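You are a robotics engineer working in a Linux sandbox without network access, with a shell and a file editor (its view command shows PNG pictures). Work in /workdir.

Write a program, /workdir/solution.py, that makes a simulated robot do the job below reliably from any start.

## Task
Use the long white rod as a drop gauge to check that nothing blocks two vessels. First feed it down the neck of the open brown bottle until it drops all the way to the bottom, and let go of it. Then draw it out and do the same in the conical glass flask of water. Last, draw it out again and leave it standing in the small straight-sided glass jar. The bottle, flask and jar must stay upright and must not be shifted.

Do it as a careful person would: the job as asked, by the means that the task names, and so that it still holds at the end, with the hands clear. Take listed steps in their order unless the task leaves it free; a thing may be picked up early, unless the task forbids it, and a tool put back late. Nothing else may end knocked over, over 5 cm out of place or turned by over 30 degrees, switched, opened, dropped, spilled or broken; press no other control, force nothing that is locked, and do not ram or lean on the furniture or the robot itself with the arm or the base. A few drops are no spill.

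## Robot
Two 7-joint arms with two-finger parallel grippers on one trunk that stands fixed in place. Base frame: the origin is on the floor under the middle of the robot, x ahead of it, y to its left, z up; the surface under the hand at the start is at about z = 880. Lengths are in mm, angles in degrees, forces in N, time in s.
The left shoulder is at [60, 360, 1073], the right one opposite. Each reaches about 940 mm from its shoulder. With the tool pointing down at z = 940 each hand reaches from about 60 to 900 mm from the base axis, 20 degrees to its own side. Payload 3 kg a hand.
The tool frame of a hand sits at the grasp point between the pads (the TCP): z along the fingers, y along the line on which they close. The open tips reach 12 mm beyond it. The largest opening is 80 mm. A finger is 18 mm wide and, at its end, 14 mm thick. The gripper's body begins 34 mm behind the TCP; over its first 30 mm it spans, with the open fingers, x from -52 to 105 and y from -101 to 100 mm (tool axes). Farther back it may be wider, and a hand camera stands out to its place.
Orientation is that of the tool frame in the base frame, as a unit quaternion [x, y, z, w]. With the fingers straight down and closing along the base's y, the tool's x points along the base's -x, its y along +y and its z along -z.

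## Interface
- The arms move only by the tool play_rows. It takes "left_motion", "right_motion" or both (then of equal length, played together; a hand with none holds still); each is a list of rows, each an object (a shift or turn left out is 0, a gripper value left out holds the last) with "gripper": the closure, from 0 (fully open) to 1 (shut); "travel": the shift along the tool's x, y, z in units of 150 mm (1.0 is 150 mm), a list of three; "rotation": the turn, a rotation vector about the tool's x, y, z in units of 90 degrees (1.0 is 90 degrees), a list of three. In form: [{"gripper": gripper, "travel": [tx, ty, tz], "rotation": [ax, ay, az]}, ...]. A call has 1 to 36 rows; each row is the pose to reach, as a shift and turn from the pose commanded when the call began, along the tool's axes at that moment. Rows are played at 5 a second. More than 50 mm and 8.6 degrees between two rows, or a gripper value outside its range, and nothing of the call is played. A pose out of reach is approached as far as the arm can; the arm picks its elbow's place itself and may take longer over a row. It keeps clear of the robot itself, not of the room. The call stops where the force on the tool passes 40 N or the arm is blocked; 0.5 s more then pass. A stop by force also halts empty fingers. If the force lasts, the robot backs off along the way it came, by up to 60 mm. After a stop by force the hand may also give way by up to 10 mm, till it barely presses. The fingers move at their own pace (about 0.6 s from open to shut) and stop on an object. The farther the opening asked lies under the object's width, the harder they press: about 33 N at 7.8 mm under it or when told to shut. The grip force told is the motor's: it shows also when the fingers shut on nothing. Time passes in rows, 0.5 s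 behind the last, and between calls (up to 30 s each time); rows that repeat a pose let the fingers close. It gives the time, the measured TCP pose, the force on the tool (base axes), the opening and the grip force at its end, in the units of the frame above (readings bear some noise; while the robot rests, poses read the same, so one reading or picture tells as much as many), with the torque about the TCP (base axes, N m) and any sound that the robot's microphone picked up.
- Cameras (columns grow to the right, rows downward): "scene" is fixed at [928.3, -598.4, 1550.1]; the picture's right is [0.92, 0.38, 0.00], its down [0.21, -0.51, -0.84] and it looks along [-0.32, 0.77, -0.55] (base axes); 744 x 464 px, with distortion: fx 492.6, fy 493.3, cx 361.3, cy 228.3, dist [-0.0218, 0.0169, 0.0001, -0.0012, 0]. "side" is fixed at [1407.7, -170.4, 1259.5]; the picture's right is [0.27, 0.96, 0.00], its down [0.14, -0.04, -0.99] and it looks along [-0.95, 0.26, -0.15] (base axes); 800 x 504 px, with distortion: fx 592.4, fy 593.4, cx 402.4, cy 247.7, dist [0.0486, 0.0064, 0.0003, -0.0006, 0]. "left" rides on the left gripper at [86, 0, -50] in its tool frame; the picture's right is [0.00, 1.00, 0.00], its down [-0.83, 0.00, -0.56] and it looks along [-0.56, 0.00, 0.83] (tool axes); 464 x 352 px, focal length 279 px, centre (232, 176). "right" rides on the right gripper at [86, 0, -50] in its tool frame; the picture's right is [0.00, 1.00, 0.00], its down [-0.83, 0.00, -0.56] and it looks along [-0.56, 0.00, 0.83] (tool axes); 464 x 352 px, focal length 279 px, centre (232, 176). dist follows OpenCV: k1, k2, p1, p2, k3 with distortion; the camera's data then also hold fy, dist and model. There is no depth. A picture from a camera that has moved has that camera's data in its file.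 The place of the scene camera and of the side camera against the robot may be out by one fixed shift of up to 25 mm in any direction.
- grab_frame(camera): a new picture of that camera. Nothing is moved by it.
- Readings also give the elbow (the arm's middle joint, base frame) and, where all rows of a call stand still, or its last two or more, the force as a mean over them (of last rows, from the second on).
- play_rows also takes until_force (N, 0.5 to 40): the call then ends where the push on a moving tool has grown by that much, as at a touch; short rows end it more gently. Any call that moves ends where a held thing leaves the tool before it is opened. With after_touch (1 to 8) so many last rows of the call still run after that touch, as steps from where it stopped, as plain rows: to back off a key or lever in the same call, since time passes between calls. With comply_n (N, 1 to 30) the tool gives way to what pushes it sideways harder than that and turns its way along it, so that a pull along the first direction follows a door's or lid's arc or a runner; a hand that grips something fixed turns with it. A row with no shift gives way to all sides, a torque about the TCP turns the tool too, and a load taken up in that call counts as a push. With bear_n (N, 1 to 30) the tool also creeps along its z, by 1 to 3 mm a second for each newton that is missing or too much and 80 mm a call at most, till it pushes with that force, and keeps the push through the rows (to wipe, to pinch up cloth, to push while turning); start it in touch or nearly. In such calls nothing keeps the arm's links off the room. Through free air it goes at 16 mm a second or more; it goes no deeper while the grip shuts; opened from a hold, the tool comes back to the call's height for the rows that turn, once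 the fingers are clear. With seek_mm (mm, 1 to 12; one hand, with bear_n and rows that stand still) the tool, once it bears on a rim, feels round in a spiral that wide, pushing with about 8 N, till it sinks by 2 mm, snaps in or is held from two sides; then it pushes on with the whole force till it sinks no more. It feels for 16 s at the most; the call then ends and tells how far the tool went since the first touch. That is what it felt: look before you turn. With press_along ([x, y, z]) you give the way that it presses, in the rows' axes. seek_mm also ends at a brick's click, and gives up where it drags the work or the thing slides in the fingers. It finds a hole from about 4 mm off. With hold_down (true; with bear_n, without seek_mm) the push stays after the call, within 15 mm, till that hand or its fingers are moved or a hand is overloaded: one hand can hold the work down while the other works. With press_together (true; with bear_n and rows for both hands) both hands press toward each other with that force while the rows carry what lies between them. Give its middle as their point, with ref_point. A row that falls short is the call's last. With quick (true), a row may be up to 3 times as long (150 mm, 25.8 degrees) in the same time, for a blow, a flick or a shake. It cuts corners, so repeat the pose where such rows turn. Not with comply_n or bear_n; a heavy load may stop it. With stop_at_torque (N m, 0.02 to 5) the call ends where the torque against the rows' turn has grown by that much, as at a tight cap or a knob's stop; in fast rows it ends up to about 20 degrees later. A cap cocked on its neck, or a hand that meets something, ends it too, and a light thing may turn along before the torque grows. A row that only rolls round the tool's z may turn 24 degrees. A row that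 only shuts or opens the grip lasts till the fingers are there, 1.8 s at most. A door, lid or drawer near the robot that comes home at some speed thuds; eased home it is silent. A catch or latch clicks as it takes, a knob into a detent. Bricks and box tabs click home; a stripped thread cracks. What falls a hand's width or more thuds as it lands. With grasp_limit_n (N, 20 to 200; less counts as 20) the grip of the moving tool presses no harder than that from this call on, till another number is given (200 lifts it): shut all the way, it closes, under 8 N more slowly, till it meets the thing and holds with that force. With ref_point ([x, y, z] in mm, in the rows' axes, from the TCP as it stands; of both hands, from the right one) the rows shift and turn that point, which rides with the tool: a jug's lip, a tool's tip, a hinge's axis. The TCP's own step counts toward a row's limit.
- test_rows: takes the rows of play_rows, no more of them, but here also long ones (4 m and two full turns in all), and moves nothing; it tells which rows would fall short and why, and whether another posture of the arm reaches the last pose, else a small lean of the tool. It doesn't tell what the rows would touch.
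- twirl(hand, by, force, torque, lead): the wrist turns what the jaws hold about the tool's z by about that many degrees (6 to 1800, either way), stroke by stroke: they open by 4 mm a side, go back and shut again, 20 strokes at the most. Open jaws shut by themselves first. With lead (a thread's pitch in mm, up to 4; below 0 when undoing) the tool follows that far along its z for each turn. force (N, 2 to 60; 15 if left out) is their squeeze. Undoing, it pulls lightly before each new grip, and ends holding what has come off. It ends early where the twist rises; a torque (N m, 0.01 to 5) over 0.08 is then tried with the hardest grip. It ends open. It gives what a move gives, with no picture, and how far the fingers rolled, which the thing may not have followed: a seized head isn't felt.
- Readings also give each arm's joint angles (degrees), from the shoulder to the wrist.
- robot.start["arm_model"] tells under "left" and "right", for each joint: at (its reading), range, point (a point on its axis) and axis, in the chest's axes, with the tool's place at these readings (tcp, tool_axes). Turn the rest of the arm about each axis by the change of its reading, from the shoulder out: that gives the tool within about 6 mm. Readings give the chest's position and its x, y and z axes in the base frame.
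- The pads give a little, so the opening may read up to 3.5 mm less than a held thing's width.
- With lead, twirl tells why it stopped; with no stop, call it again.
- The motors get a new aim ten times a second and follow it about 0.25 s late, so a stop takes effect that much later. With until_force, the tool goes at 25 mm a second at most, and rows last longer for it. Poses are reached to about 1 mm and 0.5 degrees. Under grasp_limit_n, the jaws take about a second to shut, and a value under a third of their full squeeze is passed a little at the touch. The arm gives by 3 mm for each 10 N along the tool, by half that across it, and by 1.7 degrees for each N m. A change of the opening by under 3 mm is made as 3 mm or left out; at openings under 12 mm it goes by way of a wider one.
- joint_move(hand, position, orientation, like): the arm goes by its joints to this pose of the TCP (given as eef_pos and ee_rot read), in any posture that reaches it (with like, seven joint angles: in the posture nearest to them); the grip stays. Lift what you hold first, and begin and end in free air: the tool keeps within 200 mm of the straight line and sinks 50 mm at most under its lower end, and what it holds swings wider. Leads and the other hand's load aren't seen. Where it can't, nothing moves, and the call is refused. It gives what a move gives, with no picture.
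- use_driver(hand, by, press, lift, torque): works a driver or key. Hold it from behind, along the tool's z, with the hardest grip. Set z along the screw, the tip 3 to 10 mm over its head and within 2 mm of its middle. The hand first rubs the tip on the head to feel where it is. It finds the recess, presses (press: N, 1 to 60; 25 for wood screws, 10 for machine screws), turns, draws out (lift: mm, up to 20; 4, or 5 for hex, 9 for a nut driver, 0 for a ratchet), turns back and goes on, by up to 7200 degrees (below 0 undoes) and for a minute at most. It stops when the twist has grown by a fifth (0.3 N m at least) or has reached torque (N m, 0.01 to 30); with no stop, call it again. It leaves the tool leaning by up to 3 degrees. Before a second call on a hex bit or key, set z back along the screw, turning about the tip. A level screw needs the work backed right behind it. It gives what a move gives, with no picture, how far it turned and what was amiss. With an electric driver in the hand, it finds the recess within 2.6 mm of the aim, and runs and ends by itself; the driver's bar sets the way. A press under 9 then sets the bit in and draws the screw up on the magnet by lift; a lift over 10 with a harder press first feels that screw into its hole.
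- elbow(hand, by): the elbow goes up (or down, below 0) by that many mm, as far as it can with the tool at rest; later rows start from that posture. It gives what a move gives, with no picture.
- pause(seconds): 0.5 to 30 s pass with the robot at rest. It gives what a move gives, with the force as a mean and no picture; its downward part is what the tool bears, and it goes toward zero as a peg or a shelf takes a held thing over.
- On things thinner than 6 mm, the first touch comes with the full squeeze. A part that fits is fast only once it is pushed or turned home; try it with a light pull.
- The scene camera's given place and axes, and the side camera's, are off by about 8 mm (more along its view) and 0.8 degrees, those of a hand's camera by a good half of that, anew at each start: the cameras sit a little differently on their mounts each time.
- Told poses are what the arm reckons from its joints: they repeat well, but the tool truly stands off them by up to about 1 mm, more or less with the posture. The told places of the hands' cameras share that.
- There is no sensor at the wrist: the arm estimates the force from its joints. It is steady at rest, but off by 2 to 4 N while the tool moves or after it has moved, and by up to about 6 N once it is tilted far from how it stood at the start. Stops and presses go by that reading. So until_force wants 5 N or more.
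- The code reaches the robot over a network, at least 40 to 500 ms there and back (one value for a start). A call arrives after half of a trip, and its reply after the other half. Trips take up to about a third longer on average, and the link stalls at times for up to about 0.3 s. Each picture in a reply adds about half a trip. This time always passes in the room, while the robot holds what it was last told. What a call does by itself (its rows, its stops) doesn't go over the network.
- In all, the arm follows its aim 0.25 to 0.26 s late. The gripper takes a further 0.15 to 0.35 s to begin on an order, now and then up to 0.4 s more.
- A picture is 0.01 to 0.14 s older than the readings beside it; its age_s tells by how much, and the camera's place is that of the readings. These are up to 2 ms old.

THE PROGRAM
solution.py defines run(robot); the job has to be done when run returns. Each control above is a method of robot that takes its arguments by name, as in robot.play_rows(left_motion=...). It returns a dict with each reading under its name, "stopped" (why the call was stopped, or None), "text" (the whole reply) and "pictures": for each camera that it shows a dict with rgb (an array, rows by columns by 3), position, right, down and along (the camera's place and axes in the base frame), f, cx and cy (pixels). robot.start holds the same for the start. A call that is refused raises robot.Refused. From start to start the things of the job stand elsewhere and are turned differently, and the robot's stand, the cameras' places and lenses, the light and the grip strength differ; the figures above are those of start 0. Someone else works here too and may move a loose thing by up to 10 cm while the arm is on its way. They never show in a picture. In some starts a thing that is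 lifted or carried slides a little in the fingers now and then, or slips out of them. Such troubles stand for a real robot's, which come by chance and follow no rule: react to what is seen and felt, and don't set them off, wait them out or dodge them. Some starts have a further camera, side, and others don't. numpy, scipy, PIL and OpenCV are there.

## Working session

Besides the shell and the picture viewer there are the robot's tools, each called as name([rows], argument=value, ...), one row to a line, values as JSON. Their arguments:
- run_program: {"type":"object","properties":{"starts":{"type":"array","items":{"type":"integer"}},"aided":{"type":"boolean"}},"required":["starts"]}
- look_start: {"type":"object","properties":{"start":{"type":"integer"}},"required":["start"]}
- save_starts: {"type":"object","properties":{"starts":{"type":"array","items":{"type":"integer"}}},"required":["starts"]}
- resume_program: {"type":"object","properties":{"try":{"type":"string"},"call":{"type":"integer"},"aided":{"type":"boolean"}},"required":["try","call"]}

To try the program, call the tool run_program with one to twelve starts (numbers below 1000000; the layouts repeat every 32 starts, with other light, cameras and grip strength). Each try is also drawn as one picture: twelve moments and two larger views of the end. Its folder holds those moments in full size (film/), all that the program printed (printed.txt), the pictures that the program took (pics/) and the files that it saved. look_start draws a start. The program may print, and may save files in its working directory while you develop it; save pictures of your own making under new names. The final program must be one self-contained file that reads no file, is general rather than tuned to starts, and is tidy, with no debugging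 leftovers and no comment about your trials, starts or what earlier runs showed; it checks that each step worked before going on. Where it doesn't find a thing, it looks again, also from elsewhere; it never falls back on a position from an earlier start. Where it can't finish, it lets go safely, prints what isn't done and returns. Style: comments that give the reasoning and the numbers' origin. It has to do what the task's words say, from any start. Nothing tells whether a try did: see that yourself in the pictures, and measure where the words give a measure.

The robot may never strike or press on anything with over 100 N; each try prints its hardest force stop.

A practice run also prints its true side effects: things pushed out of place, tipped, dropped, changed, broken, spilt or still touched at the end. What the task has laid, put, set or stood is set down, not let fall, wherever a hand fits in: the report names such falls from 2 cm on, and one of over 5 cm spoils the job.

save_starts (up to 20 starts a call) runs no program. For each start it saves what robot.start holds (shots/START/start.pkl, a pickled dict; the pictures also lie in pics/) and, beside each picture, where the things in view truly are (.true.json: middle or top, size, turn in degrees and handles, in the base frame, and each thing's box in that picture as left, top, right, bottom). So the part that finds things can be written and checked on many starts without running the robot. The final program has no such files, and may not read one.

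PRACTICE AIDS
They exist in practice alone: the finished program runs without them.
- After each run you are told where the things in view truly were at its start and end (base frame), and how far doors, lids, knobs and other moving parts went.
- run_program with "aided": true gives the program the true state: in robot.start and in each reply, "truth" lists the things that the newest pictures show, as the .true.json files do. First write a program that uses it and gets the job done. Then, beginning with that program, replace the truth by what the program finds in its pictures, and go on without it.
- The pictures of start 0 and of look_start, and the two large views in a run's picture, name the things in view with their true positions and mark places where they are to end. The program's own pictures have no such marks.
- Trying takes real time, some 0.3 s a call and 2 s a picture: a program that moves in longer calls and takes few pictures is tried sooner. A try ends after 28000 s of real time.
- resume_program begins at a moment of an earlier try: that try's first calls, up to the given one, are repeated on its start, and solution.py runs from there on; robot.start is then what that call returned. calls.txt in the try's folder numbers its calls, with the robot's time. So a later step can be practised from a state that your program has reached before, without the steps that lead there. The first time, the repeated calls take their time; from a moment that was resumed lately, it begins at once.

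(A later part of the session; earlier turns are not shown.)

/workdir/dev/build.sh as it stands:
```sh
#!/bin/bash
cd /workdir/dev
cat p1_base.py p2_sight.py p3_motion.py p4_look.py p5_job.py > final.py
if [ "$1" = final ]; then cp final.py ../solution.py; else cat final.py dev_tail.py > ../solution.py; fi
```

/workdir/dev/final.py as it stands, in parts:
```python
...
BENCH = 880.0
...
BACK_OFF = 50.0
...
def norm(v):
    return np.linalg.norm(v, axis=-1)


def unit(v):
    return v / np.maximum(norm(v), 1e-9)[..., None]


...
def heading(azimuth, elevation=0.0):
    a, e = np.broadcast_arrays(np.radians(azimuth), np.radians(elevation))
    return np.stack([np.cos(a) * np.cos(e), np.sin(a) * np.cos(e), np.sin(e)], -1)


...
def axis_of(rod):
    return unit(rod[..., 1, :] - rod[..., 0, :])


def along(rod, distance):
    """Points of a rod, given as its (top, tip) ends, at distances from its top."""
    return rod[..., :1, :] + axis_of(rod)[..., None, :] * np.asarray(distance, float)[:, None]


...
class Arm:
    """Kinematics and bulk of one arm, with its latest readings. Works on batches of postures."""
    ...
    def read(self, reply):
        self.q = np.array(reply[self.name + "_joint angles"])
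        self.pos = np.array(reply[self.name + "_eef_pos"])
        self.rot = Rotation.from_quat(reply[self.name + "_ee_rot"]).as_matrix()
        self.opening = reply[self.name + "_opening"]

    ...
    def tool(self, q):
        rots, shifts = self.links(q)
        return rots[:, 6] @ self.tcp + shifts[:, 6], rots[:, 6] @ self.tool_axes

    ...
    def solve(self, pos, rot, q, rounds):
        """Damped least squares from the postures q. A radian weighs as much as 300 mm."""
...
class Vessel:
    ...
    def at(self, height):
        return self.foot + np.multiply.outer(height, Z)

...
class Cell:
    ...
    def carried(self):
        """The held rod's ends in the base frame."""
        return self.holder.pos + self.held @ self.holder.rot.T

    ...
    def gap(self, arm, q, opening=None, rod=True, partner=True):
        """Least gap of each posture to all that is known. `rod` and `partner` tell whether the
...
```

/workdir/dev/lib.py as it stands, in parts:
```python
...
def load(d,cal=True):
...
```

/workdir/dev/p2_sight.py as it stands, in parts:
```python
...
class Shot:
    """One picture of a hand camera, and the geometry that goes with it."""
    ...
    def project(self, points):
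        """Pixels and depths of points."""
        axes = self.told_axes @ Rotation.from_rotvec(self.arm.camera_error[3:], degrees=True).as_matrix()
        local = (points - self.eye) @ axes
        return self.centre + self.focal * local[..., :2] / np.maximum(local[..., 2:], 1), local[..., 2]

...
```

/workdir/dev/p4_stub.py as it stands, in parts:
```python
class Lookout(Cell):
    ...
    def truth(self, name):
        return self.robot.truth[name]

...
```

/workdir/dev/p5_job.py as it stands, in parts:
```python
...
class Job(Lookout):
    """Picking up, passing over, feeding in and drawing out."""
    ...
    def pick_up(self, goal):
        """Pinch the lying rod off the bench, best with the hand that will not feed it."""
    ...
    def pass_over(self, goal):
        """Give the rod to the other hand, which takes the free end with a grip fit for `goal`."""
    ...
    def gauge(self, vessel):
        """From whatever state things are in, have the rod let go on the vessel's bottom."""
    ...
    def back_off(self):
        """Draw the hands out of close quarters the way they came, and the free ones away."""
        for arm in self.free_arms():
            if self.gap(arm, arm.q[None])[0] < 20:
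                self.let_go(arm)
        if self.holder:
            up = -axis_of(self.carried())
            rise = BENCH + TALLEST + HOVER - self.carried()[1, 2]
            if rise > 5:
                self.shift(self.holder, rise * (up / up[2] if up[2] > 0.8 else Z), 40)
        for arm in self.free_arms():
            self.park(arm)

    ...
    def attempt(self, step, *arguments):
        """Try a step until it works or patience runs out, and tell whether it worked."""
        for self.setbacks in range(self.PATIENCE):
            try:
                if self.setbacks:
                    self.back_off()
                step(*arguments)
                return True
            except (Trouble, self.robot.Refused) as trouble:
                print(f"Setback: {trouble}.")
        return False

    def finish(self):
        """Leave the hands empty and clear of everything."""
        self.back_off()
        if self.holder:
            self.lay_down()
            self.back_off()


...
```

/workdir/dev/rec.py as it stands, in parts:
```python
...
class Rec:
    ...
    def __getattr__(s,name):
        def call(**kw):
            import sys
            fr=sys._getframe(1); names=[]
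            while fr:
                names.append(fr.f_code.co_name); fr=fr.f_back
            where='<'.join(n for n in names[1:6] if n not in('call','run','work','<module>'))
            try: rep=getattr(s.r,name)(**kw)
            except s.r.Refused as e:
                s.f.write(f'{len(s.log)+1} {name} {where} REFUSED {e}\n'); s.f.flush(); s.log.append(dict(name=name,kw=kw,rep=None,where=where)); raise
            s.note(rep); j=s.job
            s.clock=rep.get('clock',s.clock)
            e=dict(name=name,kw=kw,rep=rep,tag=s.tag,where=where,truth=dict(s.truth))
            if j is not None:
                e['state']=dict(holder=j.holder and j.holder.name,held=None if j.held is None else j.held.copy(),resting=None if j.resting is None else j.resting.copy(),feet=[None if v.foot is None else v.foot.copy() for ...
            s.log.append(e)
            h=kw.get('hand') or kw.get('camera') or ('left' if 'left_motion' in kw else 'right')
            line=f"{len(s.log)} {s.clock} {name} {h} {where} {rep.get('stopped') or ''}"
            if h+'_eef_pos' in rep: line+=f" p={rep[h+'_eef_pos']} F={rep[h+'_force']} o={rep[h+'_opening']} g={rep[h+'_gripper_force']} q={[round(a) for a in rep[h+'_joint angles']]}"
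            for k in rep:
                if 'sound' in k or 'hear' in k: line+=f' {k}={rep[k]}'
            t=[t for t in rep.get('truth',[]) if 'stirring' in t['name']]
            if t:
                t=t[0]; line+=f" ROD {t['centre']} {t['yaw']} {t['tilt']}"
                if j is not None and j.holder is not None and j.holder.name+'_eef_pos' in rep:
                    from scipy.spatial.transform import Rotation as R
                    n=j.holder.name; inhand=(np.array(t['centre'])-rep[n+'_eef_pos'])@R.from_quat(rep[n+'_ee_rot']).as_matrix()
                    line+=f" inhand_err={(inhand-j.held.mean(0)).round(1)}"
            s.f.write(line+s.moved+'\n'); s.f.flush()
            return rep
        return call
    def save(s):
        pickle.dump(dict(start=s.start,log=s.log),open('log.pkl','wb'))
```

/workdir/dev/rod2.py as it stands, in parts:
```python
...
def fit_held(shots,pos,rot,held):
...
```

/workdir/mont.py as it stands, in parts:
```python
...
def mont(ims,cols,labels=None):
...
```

```bash
cd /workdir/dev; export OMP_NUM_THREADS=1 OPENBLAS_NUM_THREADS=1; python - <<'E'
s=open('p5_job.py').read()
s=s.replace("            if self.gap(arm, arm.q[None])[0] < 20:\n","            if self.gap(arm, arm.q[None])[0] < 20 or arm.pos[2] < BENCH + BACK_OFF:\n")
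s=s.replace('''        for self.setbacks in range(self.PATIENCE):
            try:
                if self.setbacks:''','''        for count in range(self.PATIENCE):
            self.setbacks = count
            try:
                if count:''')
open('p5_job.py','w').write(s)

s=open('rec.py').read()
s=s.replace("    def save(s):",'''    def hook(s,G):
        import sys
        np.set_printoptions(precision=2,suppress=True,linewidth=200)
        init=G['Job'].__init__
        def new(j,robot): init(j,robot); s.job=j
        G['Job'].__init__=new
        s.fits=[]; s.t0=time.process_time()
        def rodnote(kind,rod,q):
            t=s.truth.get('white stirring rod'); line=f'   FIT {kind} q={q:.2f}'
            if t:
                c=np.array(t['centre'])-rod.mean(0); a=rod[1]-rod[0]; a=a/np.linalg.norm(a); al=c@a
                line+=f" lat={np.linalg.norm(c-al*a):.1f} along={al:.1f} dtilt={np.degrees(np.arccos(abs(a[2])))-min(t['tilt'],180-t['tilt']):.1f}"
            s.f.write(line+'\\n')
        def wrap(name,after):
            fn=G[name]
            def g(*a,**k):
                r=fn(*a,**k); after(r,*a); return r
            G[name]=g
        wrap('fit_lying',lambda r,*a:rodnote('lying',*r))
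        wrap('fit_standing',lambda r,*a:rodnote('standing_'+a[1].name,*r))
        wrap('fit_held',lambda r,side,own,h,span:rodnote('held_'+sys._getframe(3).f_code.co_name,own.pos+r[0]@own.rot.T,r[1]))
        N=dict(bottle="lab bottle",flask="conical flask",jar="rod jar")
        like=G['Vessel'].likeness
        def likeness(v,shots,feet,pitch):
            sc=like(v,shots,feet,pitch); t=s.truth.get(N[v.name]); line=f'   LIKE {v.name} {sys._getframe(1).f_code.co_name} p={pitch} q={sc.max():.2f}'
            if t: line+=f" err={(feet[sc.argmax()]-t['centre'])[:2]}"
            s.f.write(line+'\\n'); return sc
        G['Vessel'].likeness=likeness
        def pr(*a):
            print(len(s.log),*a); s.f.write('   PRINT '+' '.join(map(str,a))+'\\n')
        G['print']=pr
    def save(s):
        s.f.write(f'   CPU {time.process_time()-s.t0:.0f}\\n'); s.f.flush()''')
s=s.replace("for n in names[1:6] if n not in('call','run','work','<module>'))","for n in names[1:8] if n not in('call','run','_run','attempt','gauge','travel','travel_best','<module>'))")
s=s.replace("arms={a.name:(a.pos.copy(),a.rot.copy(),a.q.copy(),a.opening) for a in j.arms})","arms={a.name:(a.pos.copy(),a.rot.copy(),a.q.copy(),a.opening) for a in j.arms},cam={a.name:a.camera_error.copy() for a in j.arms})")
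open('rec.py','w').write(s)
E
cat > fake.py <<'E'
"""Kinematic stand-in for the robot, to try the planner offline."""
import sys,pickle,json,glob,time,numpy as np,types,os
sys.path.insert(0,'/workdir/dev')
from scipy.spatial.transform import Rotation as R
import final as S
class Refused(Exception): pass
class Fake:
    Refused=Refused
    def __init__(s,n):
        s.start=pickle.load(open(f'/workdir/shots/{n}/start.pkl','rb')); s.truth={}
        for f in glob.glob(f'/workdir/shots/{n}/pics/*.true.json'):
            for t in json.load(open(f))['things']: s.truth[t['name']]=t
        s.st={k:v for k,v in s.start.items() if k.startswith(('left_','right_'))}; s.st['stopped']=None
        s.arm={h:S.Arm(h,s.start) for h in('left','right')}; s.n=0; s.job=None; s.minq4=999; s.ev=[]
    def set(s,h,q):
        p,r=s.arm[h].tool(np.array([q])); s.st[h+'_eef_pos']=p[0]; s.st[h+'_ee_rot']=R.from_matrix(r[0]).as_quat(); s.st[h+'_joint angles']=q; s.minq4=min(s.minq4,q[3])
    def joint_move(s,hand,like,**k): s.n+=1; s.set(hand,np.array(like)); return dict(s.st)
    def play_rows(s,until_force=None,**k):
        s.n+=1; (n,rows),=k.items(); h=n[:-7]; p0=np.array(s.st[h+'_eef_pos']); r0=R.from_quat(s.st[h+'_ee_rot']); stop=None
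        for row in rows:
            if 'gripper' in row: s.st[h+'_opening']=max(7,80*(1-row['gripper'])); continue
            p=p0+r0.apply(np.array(row['travel'])*150); r=(r0*R.from_rotvec(np.array(row['rotation'])*90,degrees=True)).as_matrix()
            q,ok=s.arm[h].solve(p[None],r[None],np.array([s.st[h+'_joint angles']]),20)
            if not ok[0]: s.ev.append('short')
            s.set(h,q[0]); j=s.job
            if until_force:
                if j.holder is j.arms[h=='right']:
                    tip=p+r@j.held[1]; v=min(j.vessels,key=lambda v:np.linalg.norm((v.foot-tip)[:2]))
                    if tip[2]<880+v.floor-1: stop='touch'; break
                elif (p+r@[0,0,12])[2]-9*abs(r[2,0])<879: stop='touch'; break
        return dict(s.st,stopped=stop)
S.fit_lying=lambda shots,rod:(rod,1)
S.slide=lambda shots,rod,reach:rod
class J(S.Job):
    def snap(j,arm): return types.SimpleNamespace(arm=arm,eye=arm.pos+arm.rot@arm.camera_at)
    def recheck(j,*a): pass
    def see_held(j,*a): return True
    def see_standing(j,*a): return True
    def watch(j,arm,vessel,path):
        s=S.Job.watch(j,arm,vessel,path); d=s.eye-vessel.at(vessel.height)
        j.robot.ev.append('w(%d,%d,%d)'%(S.norm(d),np.degrees(np.arcsin(S.unit(d)[2])),np.degrees(np.arccos(min(1,abs(S.unit(d*(1,1,0))@arm.rot[:,1])))))); return s
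    def find_missing(j):
        if j.vessels[0].sure: return
        T=j.robot.truth
        for v,n in zip(j.vessels,("lab bottle","conical flask","rod jar")): v.foot=np.array(T[n]['centre'][:2]+[880.]); v.sure=True
        t=T['white stirring rod']; j.resting=np.array(t['centre'])+np.outer((100,-100),S.heading(t['yaw']-90))
        if os.environ.get('MOVE'):
            g=np.random.default_rng(j.robot.seed)
            for _ in range(100):
                r=j.resting.mean(0)+S.heading(g.uniform(0,360))*g.uniform(50,150)+np.outer((100,-100),S.heading(g.uniform(0,360)))
                if min(S.norm(S.along(r,np.arange(0,201,5))-v.foot).min()-v.profile[1,1] for v in j.vessels)>6: break
            j.resting=r
if __name__=='__main__':
    import traceback
    for n in map(int,sys.argv[1:]):
        f=Fake(n%32); f.seed=n; j=J(f); f.job=j; t=time.time(); ev=f.ev
        for name in('pass_over','feed','draw_out','pick_up'):
            def wrap(fn,name):
                def g(*a):
                    fn(*a); ev.append(name[:4].upper()+(':'+j.holder.name[0]+str(round(np.degrees(np.arctan2(*(j.held[1]-j.held[0])[[0,2]])))) if j.holder else ''))
                    if j.holder: ev[-1]+='t%d'%np.degrees(np.arccos(abs(S.axis_of(j.carried())[2]))) if name=='draw_out' else 'h%d'%(j.holder.pos[2]-880) if name=='pass_over' else ''
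                return g
            setattr(j,name,wrap(getattr(j,name),name))
        tb=j.travel_best
        def tbw(arm,q,cost):
            i=tb(arm,q,cost); ev.append(f'{cost[i]:.1f}'+('' if i==cost.argmin() else '*')); return i
        j.travel_best=tbw
        try:
            if os.environ.get('MOVE'): j.find_missing(); j.pick_up(j.vessels[0]); j.pass_over(j.vessels[0]); j.finish()
            else:
                for v in j.vessels: j.gauge(v)
                j.finish()
            res='ok'
        except S.Trouble as e: res='TROUBLE '+str(e)+' '+'<'.join(x.name for x in traceback.extract_tb(e.__traceback__)[1:])
        print(n,res,f.n,round(time.time()-t),round(f.minq4),' '.join(ev),flush=True)
E
./build.sh; (python fake.py $(seq 0 15) > /tmp/f1.txt 2>&1 &  python fake.py $(seq 16 31) > /tmp/f2.txt 2>&1; wait); cat /tmp/f1.txt /tmp/f2.txt
```

```text
0 ok 82 10 64 0.4 PICK:r-90 2.5 3.2 0.3 PASS:l40h214 0.3 0.6 w(360,33,4) FEED 5.2 2.2 w(360,33,4) DRAW:l30t0 2.5 4.4 0.2 PASS:r60h172 1.0 1.2 w(359,34,0) FEED 1.8 1.2 w(359,34,0) DRAW:r60t0 0.9 0.5 w(359,34,2) FEED
1 ok 77 8 41 1.4 PICK:r90 3.8 2.4 0.8 PASS:l40h261 0.3 1.2 w(360,34,7) FEED 1.0 2.9 w(360,34,7) DRAW:l40t0 0.7 0.4 w(360,33,3) FEED 0.8 1.8 w(359,34,26) DRAW:r30t0 0.0 2.0 w(359,34,3) FEED
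2 ok 72 8 58 0.4 PICK:r90 3.5 3.4 1.0 PASS:l40h240 0.3 1.1 w(360,34,7) FEED 0.9 2.7 w(360,33,7) DRAW:l30t0 0.6 0.5 w(360,33,1) FEED 0.7 0.5 w(360,33,1) DRAW:l30t0 0.2 0.3 w(360,33,2) FEED
3 ok 73 8 57 0.4 PICK:r90 3.4 3.2 1.2 PASS:l40h219 0.3 1.4 w(360,34,6) FEED 1.6 1.1 w(360,34,6) DRAW:l60t0 1.0 0.7 w(360,33,5) FEED 1.6 0.7 w(360,33,5) DRAW:l60t0 0.7 0.3 w(360,33,2) FEED
4 ok 72 8 52 0.4 PICK:r90 3.5 2.3 1.0 PASS:l40h240 0.3 0.6 w(360,33,2) FEED 1.0 1.9 w(359,33,3) DRAW:r40t0 0.7 0.5 w(359,33,3) FEED 1.6 0.5 w(360,33,3) DRAW:l60t0 1.0 1.3 w(360,33,0) FEED
5 ok 73 8 55 0.3 PICK:r90 3.5 3.4 1.0 PASS:l40h240 0.3 0.5 w(359,34,0) FEED 1.3 0.4 w(360,33,7) DRAW:r50t0 0.9 0.5 w(360,33,2) FEED 1.8 0.6 w(359,34,4) DRAW:l60t0 1.0 0.9 w(359,34,3) FEED
6 ok 73 8 61 0.8 PICK:r90 3.8 3.2 0.7 PASS:l60h271 0.5 1.4 w(360,33,8) FEED 1.6 1.3 w(360,33,8) DRAW:l60t0 1.1 0.5 w(360,33,0) FEED 1.3 0.7 w(360,33,1) DRAW:l50t0 0.5 0.6 w(360,33,0) FEED
7 ok 75 9 59 0.4 PICK:r90 3.5 3.4 1.0 PASS:l40h240 0.3 0.6 w(359,34,4) FEED 1.2 0.6 w(359,34,4) DRAW:l50t0 0.7 0.9 w(359,34,2) FEED 0.8 2.1 w(360,33,28) DRAW:r30t0 0.3 1.8 w(360,21,10) FEED
8 ok 75 9 49 0.4 PICK:r90 3.5 3.4 1.0 PASS:l40h240 0.3 0.7 w(360,33,8) FEED 3.3 0.6 w(360,33,6) DRAW:l50t0 2.8 1.2 w(360,34,1) FEED 3.1 1.2 w(360,34,1) DRAW:l50t4 0.5 0.3 w(360,33,4) FEED
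9 ok 84 11 59 1.0 PICK:l90 3.7 3.2 1.7 PASS:r60h257 0.5 1.2 w(359,34,10) FEED 5.2 1.2 w(359,34,10) DRAW:r60t0 2.4 1.3 0.1 PASS:l40h236 0.8 0.7 w(359,34,6) FEED 0.7 0.8 w(359,34,8) DRAW:l30t0 0.1 1.8 w(359,22,11) FEED
10 ok 73 8 54 1.4 PICK:l90 4.5 5.1 0.7 PASS:r60h353 1.0 0.9 w(360,33,9) FEED 1.4 0.7 w(360,33,9) DRAW:r60t0 0.8 0.6 w(360,33,7) FEED 1.3 0.5 w(359,34,2) DRAW:l50t0 0.5 0.3 w(359,34,1) FEED
11 ok 70 8 61 0.4 PICK:r-90 2.7 3.4 0.3 PASS:l40h208 0.3 0.5 w(359,34,3) FEED 1.3 0.3 w(359,34,4) DRAW:r60t0 1.0 0.5 w(359,34,2) FEED 1.5 1.0 w(359,34,2) DRAW:r50t0 0.7 0.5 w(359,34,1) FEED
12 ok 74 9 50 1.6 PICK:r90 3.8 1.3 0.9 PASS:l60h224 1.2 1.6 w(360,33,2) FEED 2.2 1.6 w(360,33,2) DRAW:l60t0 1.0 0.3 w(360,33,4) FEED 0.7 0.4 w(360,33,4) DRAW:l40t0 0.1 0.7 w(360,33,10) FEED
13 ok 74 10 61 0.4 PICK:r90 3.5 3.4 1.0 PASS:l40h240 0.3 0.6 w(360,33,4) FEED 0.8 2.4 w(360,33,10) DRAW:l30t0 0.6 0.6 w(360,33,12) FEED 0.5 0.7 w(360,33,12) DRAW:l30t0 0.1 0.5 w(360,33,5) FEED
14 ok 72 8 54 0.9 PICK:r90 3.9 3.0 1.1 PASS:l40h271 0.4 0.5 w(359,34,0) FEED 1.1 2.1 w(359,34,0) DRAW:l40t0 0.7 0.4 w(359,34,3) FEED 1.1 0.4 w(359,34,3) DRAW:l40t0 0.5 0.4 w(359,34,3) FEED
15 ok 68 7 54 0.4 PICK:l90 3.7 4.2 1.5 PASS:r40h217 0.3 0.6 w(359,34,6) FEED 3.2 0.4 w(360,33,3) DRAW:l60t0 2.8 1.3 w(360,34,3) FEED 3.7 1.3 w(360,34,3) DRAW:l60t4 1.0 0.7 w(360,33,3) FEED
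16 ok 79 8 64 0.4 PICK:r-90 2.5 2.5 0.1 PASS:l40h203 0.3 1.0 w(359,34,1) FEED 1.1 2.7 w(359,34,1) DRAW:l40t0 0.8 0.6 w(359,34,3) FEED 0.8 0.9 w(359,34,3) DRAW:l40t0 0.2 0.4 w(359,34,2) FEED
17 ok 71 7 56 0.5 PICK:r-90 2.8 1.6 0.3 PASS:l50h247 0.4 0.7 w(360,33,5) FEED 2.4 0.5 w(359,34,4) DRAW:r60t4 1.0 1.2 w(359,34,1) FEED 1.7 1.2 w(359,34,1) DRAW:r60t0 0.8 0.5 w(359,34,2) FEED
18 ok 90 10 56 4.7 PICK:l90 3.3 4.3 0.7 PASS:r30h236 2.4 0.9 0.1 PASS:l40h185 0.5 4.9 w(756,21,2) FEED 1.3 6.5 w(756,21,2) DRAW:l30t0 0.9 3.1 w(450,21,7) FEED 3.8 2.7 w(576,33,7) DRAW:l60t0 2.7 1.9 w(360,33,4) FEED
19 ok 75 8 51 0.4 PICK:r90 3.5 3.4 1.0 PASS:l40h240 0.3 0.8 w(360,33,5) FEED 3.8 0.6 w(360,33,5) DRAW:l60t0 3.0 1.2 w(360,33,7) FEED 3.7 1.2 w(360,33,7) DRAW:l60t4 0.8 0.7 w(360,33,8) FEED
20 ok 74 8 58 0.4 PICK:r90 3.4 3.1 1.2 PASS:l40h219 0.3 1.0 w(359,33,4) FEED 1.1 2.6 w(359,33,4) DRAW:l40t0 0.7 0.6 w(359,34,7) FEED 1.3 0.5 w(360,33,3) DRAW:r50t0 0.7 0.6 w(360,33,3) FEED
21 ok 72 8 52 0.3 PICK:r90 3.5 2.3 1.0 PASS:l40h240 0.3 0.5 w(360,33,2) FEED 1.0 2.2 w(360,33,3) DRAW:l30t0 0.7 0.8 w(360,33,10) FEED 0.7 0.8 w(360,33,10) DRAW:l30t0 0.1 2.3 w(360,33,8) FEED
22 ok 73 8 57 0.5 PICK:r-90 2.8 2.4 0.1 PASS:l50h203 0.4 0.6 w(359,34,0) FEED 1.2 0.6 w(359,34,0) DRAW:l50t0 0.8 0.5 w(359,34,3) FEED 1.0 0.4 w(359,34,3) DRAW:r40t0 0.5 0.5 w(359,34,1) FEED
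23 ok 78 9 51 0.4 PICK:r90 3.5 2.9 1.0 PASS:l40h240 0.4 0.6 w(360,33,4) FEED 0.8 2.2 w(360,33,4) DRAW:l30t0 0.6 0.6 w(360,33,10) FEED 0.6 0.6 w(360,33,10) DRAW:l30t0 0.1 1.9 w(360,22,7) FEED
24 ok 71 9 59 0.3 PICK:r90 3.5 2.8 1.3 PASS:l40h219 0.2 0.4 w(359,34,3) FEED 0.9 2.4 w(360,33,13) DRAW:r30t0 0.7 0.5 w(360,33,4) FEED 1.4 0.5 w(359,34,4) DRAW:l50t0 0.9 0.8 w(359,34,7) FEED
25 ok 81 12 49 1.6 PICK:r-90 2.9 1.3 0.3 PASS:l60h247 1.3 1.2 w(359,33,1) FEED 7.9 1.2 w(359,33,1) DRAW:l60t0 2.8 2.2 0.2 PASS:r60h216 2.6 1.2 w(359,33,10) FEED 3.2 1.2 w(359,33,10) DRAW:r60t4 0.7 0.4 w(359,34,3) FEED
26 ok 78 9 51 0.4 PICK:r90 3.5 2.5 1.0 PASS:l40h240 0.3 0.7 w(360,33,5) FEED 1.5 0.6 w(360,33,5) DRAW:l60t0 0.9 0.6 w(360,33,0) FEED 1.2 0.5 w(359,34,6) DRAW:r40t0 0.7 0.6 w(359,34,8) FEED
27 ok 72 8 56 0.4 PICK:r90 3.4 3.2 1.2 PASS:l40h219 0.3 1.1 w(360,33,4) FEED 1.3 1.1 w(360,33,4) DRAW:l50t0 0.8 0.5 w(360,33,3) FEED 1.2 0.5 w(360,33,3) DRAW:l50t0 0.5 0.3 w(360,33,0) FEED
28 ok 72 9 59 0.4 PICK:r90 3.5 1.9 1.0 PASS:l40h240 0.3 0.5 w(360,33,1) FEED 1.1 0.3 w(359,34,5) DRAW:r50t0 0.9 0.5 w(359,34,1) FEED 1.1 0.6 w(359,34,1) DRAW:r30t0 0.5 2.2 w(359,34,9) FEED
29 ok 74 10 59 0.4 PICK:l90 3.4 4.2 1.1 PASS:r40h220 0.2 0.4 w(360,33,2) FEED 0.7 2.5 w(359,34,6) DRAW:l30t0 0.6 0.3 w(359,34,0) FEED 0.6 0.3 w(359,34,1) DRAW:l30t0 0.2 1.6 w(359,22,8) FEED
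30 ok 71 10 52 0.3 PICK:r90 3.5 2.9 1.2 PASS:l40h219 0.3 0.5 w(359,34,5) FEED 1.2 0.5 w(359,34,5) DRAW:l50t0 0.8 0.4 w(359,34,0) FEED 1.4 0.5 w(359,34,1) DRAW:l40t0 0.2 0.9 w(359,34,11) FEED
31 ok 68 8 60 0.3 PICK:l-90 2.3 1.9 0.2 PASS:r40h178 0.1 0.3 w(359,34,4) FEED 1.5 0.3 w(359,34,4) DRAW:r60t0 0.9 0.9 w(359,34,8) FEED 1.9 0.8 w(359,34,8) DRAW:r60t0 1.1 0.9 w(359,34,15) FEED
```

run_program(starts=[0,12,18,5], aided=true)

```text
start 0: the program ran to its end; ended at 299 s after 144 calls; force stops 0; side effects: none; picture: runs/008_start0/film.png
truly, at the start (base frame, mm): white stirring rod middle [670.0, 103.0, 884.0], turned -30.0 degrees; lab bottle middle [730.0, 310.0, 948.0], turned -31.0 degrees; conical flask middle [905.0, -135.0, 952.0], turned 97.0 degrees; rod jar middle [494.0, 37.0, 935.0], turned 158.0 degrees
truly, at the end (base frame, mm): white stirring rod middle [491.0, 18.0, 979.0], turned 49.0 degrees; lab bottle middle [730.0, 310.0, 948.0], turned -31.0 degrees; conical flask middle [905.0, -135.0, 952.0], turned 97.0 degrees; rod jar middle [494.0, 37.0, 935.0], turned 158.0 degrees
68 The rod went down to the bottom of the bottle and stands there.
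114 The rod went down to the bottom of the flask and stands there.
140 The rod went down to the bottom of the jar and stands there.

start 12: the program ran to its end; ended at 264 s after 130 calls; force stops 0; side effects: none; picture: runs/008_start12/film.png
truly, at the start (base frame, mm): white stirring rod middle [570.0, 3.0, 884.0], turned -30.0 degrees; lab bottle middle [941.0, 166.0, 948.0], turned 131.0 degrees; conical flask middle [735.0, -105.0, 952.0], turned -8.0 degrees; rod jar middle [470.0, -226.0, 935.0], turned 175.0 degrees; marker pen middle [734.0, -253.0, 889.0], turned -90.0 degrees
truly, at the end (base frame, mm): white stirring rod middle [453.0, -209.0, 986.0], turned -82.0 degrees; lab bottle middle [941.0, 166.0, 948.0], turned 131.0 degrees; conical flask middle [735.0, -105.0, 952.0], turned -8.0 degrees; rod jar middle [470.0, -226.0, 935.0], turned 175.0 degrees
66 The rod went down to the bottom of the bottle and stands there.
98 The rod went down to the bottom of the flask and stands there.
126 The rod went down to the bottom of the jar and stands there.

start 18: the program ran to its end; ended at 348 s after 183 calls; force stops 0; side effects: none; picture: runs/008_start18/film.png
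truly, at the start (base frame, mm): white stirring rod middle [365.0, 512.0, 884.0], turned 15.0 degrees; lab bottle middle [614.0, 865.0, 948.0], turned 34.0 degrees; conical flask middle [687.0, 622.0, 952.0], turned 2.0 degrees; rod jar middle [308.0, 313.0, 935.0], turned -49.0 degrees
truly, at the end (base frame, mm): white stirring rod middle [314.0, 335.0, 986.0], turned 109.0 degrees; lab bottle middle [614.0, 865.0, 948.0], turned 34.0 degrees; conical flask middle [687.0, 622.0, 952.0], turned 2.0 degrees; rod jar middle [308.0, 313.0, 935.0], turned -49.0 degrees
98 The rod went down to the bottom of the bottle and stands there.
131 The rod went down to the bottom of the flask and stands there.
164 Setback: the rod does not come to rest over the jar.
180 The rod went down to the bottom of the jar and stands there.

start 5: the program ran to its end; ended at 563 s after 238 calls; force stops 0; side effects: none; picture: runs/008_start5/film.png
truly, at the start (base frame, mm): white stirring rod middle [620.0, 3.0, 884.0], turned -30.0 degrees; lab bottle middle [740.0, 182.0, 948.0], turned 131.0 degrees; conical flask middle [802.0, -126.0, 952.0], turned -97.0 degrees; rod jar middle [417.0, -186.0, 935.0], turned -162.0 degrees
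truly, at the end (base frame, mm): white stirring rod middle [416.0, -206.0, 979.0], turned 17.0 degrees; lab bottle middle [739.0, 182.0, 948.0], turned 131.0 degrees; conical flask middle [802.0, -126.0, 952.0], turned -98.0 degrees; rod jar middle [417.0, -186.0, 935.0], turned -162.0 degrees
53 Setback: the rod slipped out of the fingers.
75 Setback: the rod slipped out of the fingers.
91  MOVED white stirring rod [615.0, -88.0, 884.0]->[638.0, 0.0, 884.0]
95 Setback: the fingers did not close on the rod.
117 Setback: the rod slipped out of the fingers.
163 The rod went down to the bottom of the bottle and stands there.
191 The rod went down to the bottom of the flask and stands there.
233 The rod went down to the bottom of the jar and stands there.
```

View /workdir/runs/008_start5/film.png

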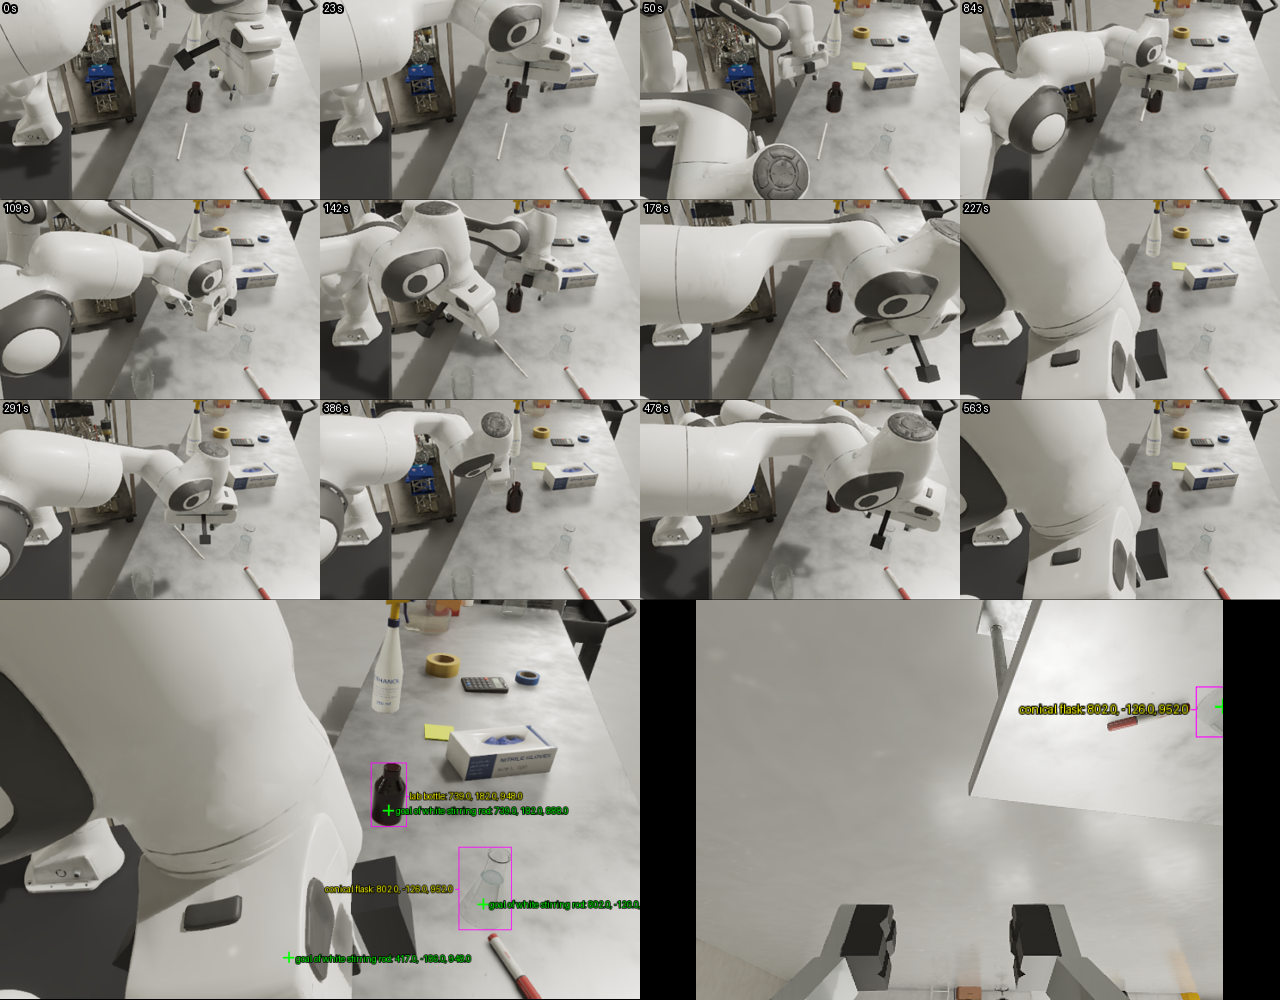

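```bash
cd /workdir/runs; grep -E "FIT|LIKE|PRINT|CPU|REFUSED" 008_start18/trace.txt | cut -c1-110; echo; grep -E "PRINT|left the tool|heard|MOVED|CPU" 008_start5/trace.txt | sed -e 's/ q=\[[^]]*\]//' | cut -c1-330
```

```text
   LIKE bottle locate p=2 q=0.52 err=[ 0.94 -0.35]
   LIKE bottle locate p=0.5 q=0.66 err=[0.94 0.15]
   LIKE flask find_vessel p=5 q=0.12 err=[3. 3.]
   LIKE flask locate p=2 q=0.30 err=[1. 1.]
   LIKE flask locate p=0.5 q=0.44 err=[0.  0.5]
   LIKE jar find_vessel p=5 q=0.09 err=[2. 2.]
   LIKE jar locate p=2 q=0.33 err=[0. 0.]
   LIKE jar locate p=0.5 q=0.45 err=[-1.5  0. ]
   FIT lying q=0.95 lat=0.6 along=0.6 dtilt=-0.0
   FIT lying q=0.81 lat=0.8 along=1.6 dtilt=-0.0
   FIT held_pass_over q=0.67 lat=2.2 along=-0.7 dtilt=0.2
   FIT held_pass_over q=0.70 lat=1.7 along=0.3 dtilt=0.1
   LIKE bottle recheck p=0.7 q=0.31 err=[3.55 1.47]
   FIT held_feed q=0.56 lat=1.5 along=-4.6 dtilt=0.5
   LIKE bottle recheck p=0.7 q=0.30 err=[0.87 6.36]
   FIT held_feed q=0.57 lat=0.9 along=-4.0 dtilt=0.2
   FIT standing_bottle q=0.51 lat=1.6 along=0.8 dtilt=-0.5
   PRINT The rod went down to the bottom of the bottle and stands there.
   FIT standing_bottle q=0.53 lat=5.0 along=-0.0 dtilt=1.6
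   LIKE bottle recheck p=0.7 q=0.32 err=[1.68 5.  ]
   FIT held_draw_out q=0.87 lat=0.7 along=0.5 dtilt=0.3
   LIKE flask recheck p=0.7 q=0.31 err=[-0.03  7.48]
   FIT held_feed q=0.64 lat=1.3 along=-0.1 dtilt=0.4
   LIKE flask recheck p=0.7 q=0.33 err=[-0.54  7.7 ]
   FIT held_feed q=0.68 lat=1.3 along=0.3 dtilt=0.4
   FIT standing_flask q=0.39 lat=1.9 along=-0.3 dtilt=-0.0
   PRINT The rod went down to the bottom of the flask and stands there.
   FIT standing_flask q=0.52 lat=1.3 along=-0.4 dtilt=-0.1
   LIKE flask recheck p=0.7 q=0.31 err=[1.24 1.27]
   FIT held_draw_out q=0.73 lat=0.8 along=-0.5 dtilt=0.1
   LIKE jar recheck p=0.7 q=0.43 err=[-2.33  0.94]
   FIT held_feed q=0.45 lat=4.0 along=-0.2 dtilt=1.5
   LIKE jar recheck p=0.7 q=0.40 err=[-1.93  0.55]
   FIT held_feed q=0.52 lat=1.4 along=-0.8 dtilt=-0.3
   LIKE jar recheck p=0.7 q=0.41 err=[-1.87  0.83]
   FIT held_feed q=0.47 lat=4.6 along=-0.1 dtilt=1.5
   LIKE jar recheck p=0.7 q=0.39 err=[-1.67  0.73]
   FIT held_feed q=0.52 lat=1.0 along=0.1 dtilt=-0.5
   PRINT Setback: the rod does not come to rest over the jar.
   LIKE jar recheck p=0.7 q=0.39 err=[-0.63  0.58]
   FIT held_feed q=0.87 lat=1.7 along=-0.1 dtilt=0.7
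   FIT standing_jar q=0.58 lat=2.0 along=-0.4 dtilt=-0.9
   PRINT The rod went down to the bottom of the jar and stands there.
   CPU 27

53 120.8 joint_move left feed stopped (left hand): the held thing left the tool; the commanded pose is now the measured one p=[623.4, -7.0, 1164.0] F=[-2.5, -0.3, 1.2] o=0.0 g=28.5 heard=thud ROD [615.0, -85.0, 884.0] -165.0 90 inhand_err=[-211.6  -21.1  183.2]
   PRINT Setback: the rod slipped out of the fingers.
75 171.8 play_rows right glide<shift<pick_up stopped in row 11 (right hand): the held thing left the tool; the commanded pose is now the measured one p=[601.2, -39.7, 1027.1] F=[-0.2, 1.0, -1.8] o=0.0 g=30.1 heard=thud ROD [615.0, -88.0, 884.0] -165.0 90 inhand_err=[  0.2  -0.4 133.7]
   PRINT Setback: the rod slipped out of the fingers.
91 211.3 play_rows right glide<pick_up  p=[626.8, -135.8, 899.4] F=[1.1, 2.3, -0.1] o=35.5 g=0.1 ROD [638.0, 0.0, 884.0] -166.0 90 MOVED white stirring rod [615.0, -88.0, 884.0]->[638.0, 0.0, 884.0]
   PRINT Setback: the fingers did not close on the rod.
117 270.0 play_rows right glide<shift<pick_up stopped in row 7 (right hand): the held thing left the tool; the commanded pose is now the measured one p=[642.9, -26.3, 981.3] F=[1.6, 0.1, -1.0] o=0.0 g=27.4 heard=thud ROD [639.0, -9.0, 884.0] -167.0 90 inhand_err=[11.8 -0.8 87.5]
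   PRINT Setback: the rod slipped out of the fingers.
   PRINT The rod went down to the bottom of the bottle and stands there.
   PRINT The rod went down to the bottom of the flask and stands there.
   PRINT The rod went down to the bottom of the jar and stands there.
   CPU 34
```

```bash
cd /workdir/dev; export OMP_NUM_THREADS=1 OPENBLAS_NUM_THREADS=1; cat > lib.py <<'E'
import sys,pickle,glob,os,time,types,copy,numpy as np,cv2
sys.path[:0]=['/workdir','/workdir/dev']
from mont import mont
S=types.ModuleType('S')
for p in('p1_base','p2_sight'): exec(compile(open(f'/workdir/dev/{p}.py').read(),p,'exec'),S.__dict__)
np.set_printoptions(precision=2,suppress=True,linewidth=170)
Z=S.Z; unit=S.unit; norm=S.norm
NAMES=("lab bottle","conical flask","rod jar")
def load(d):
    D=pickle.load(open(d+'/log.pkl','rb')); st=D['start']; log=[e for e in D['log'] if e['rep'] is not None]
    arms={h:S.Arm(h,st) for h in('left','right')}
    for h in arms: arms[h].camera_error=log[-1]['state']['cam'][h]
    T0=dict(log[min(40,len(log)-1)]['truth']); T0.update({t['name']:t for t in st.get('truth',[])})
    shots=[]
    for n,e in enumerate(D['log']):
        if e['name']=='grab_frame':
            for h,(p,r,q,o) in e['state']['arms'].items(): arms[h].pos,arms[h].rot,arms[h].q,arms[h].opening=p,r,q,o
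            h=e['kw']['camera']; pic=e['rep']['pictures'][h]
            s=S.Shot(arms[h],pic,arms['left' if h=='right' else 'right']); s.tag=e['where']; s.truth={**T0,**e['truth']}; s.state=e['state']; s.rgb=pic['rgb']; s.n=n+1; s.run=os.path.basename(d)
            s.feet=[np.array(s.truth[k]['centre'][:2]+[880.]) for k in NAMES] if all(k in s.truth for k in NAMES) else None; shots.append(s)
    return arms,shots
def runs(p): return sorted(glob.glob(f'/workdir/runs/{p}_*'),key=lambda d:(d.split('_')[0],int(d.split('start')[1])))
def save(ims,cols,labels=None,f='/tmp/m.png'): cv2.imwrite(f,mont(ims,cols,labels)[:,:,::-1])
def ov(s,rods,k=2):
    im=cv2.resize(s.rgb,None,fx=k,fy=k,interpolation=cv2.INTER_CUBIC)
    for r,c in zip(rods,[(255,0,0),(0,255,0)]):
        uv=(s.project(S.along(r,np.linspace(0,200,6)))[0]+.5)*k
        for p in uv: cv2.circle(im,p.astype(int).tolist(),3,c,1)
    return im
def crop(s,im,p,w=440,h=500):
    k=im.shape[1]/464; uv=s.project(p)[0]*k; x0=int(np.clip(uv[0]-w/2,0,im.shape[1]-w)); y0=int(np.clip(uv[1]-h/2,0,im.shape[0]-h)); return im[y0:y0+h,x0:x0+w]
E
mv cal.py cal2.py gl.py gl2.py rod.py rod2.py ev.py ev2.py core0.py prof.py old/
cat > a.py <<'E'
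from lib import *
arms,shots=load('/workdir/runs/008_start18'); ims=[]; lab=[]
for i,s in enumerate(shots):
    if 'see_held<feed' in s.tag and s.n in range(150,175) or ('see_held<feed' in s.tag and s.n<88):
        side=shots[i-1]; h,q=S.fit_held(side,s,s.state['held'],(0,200)); rod=s.pos+h@s.rot.T
        ims.append(crop(side,ov(side,[rod],3),rod[1],330,660)); lab.append(f'{s.n} {q:.2f}')
save(ims,4,lab)
E
python a.py
```

```text
(no output)
```

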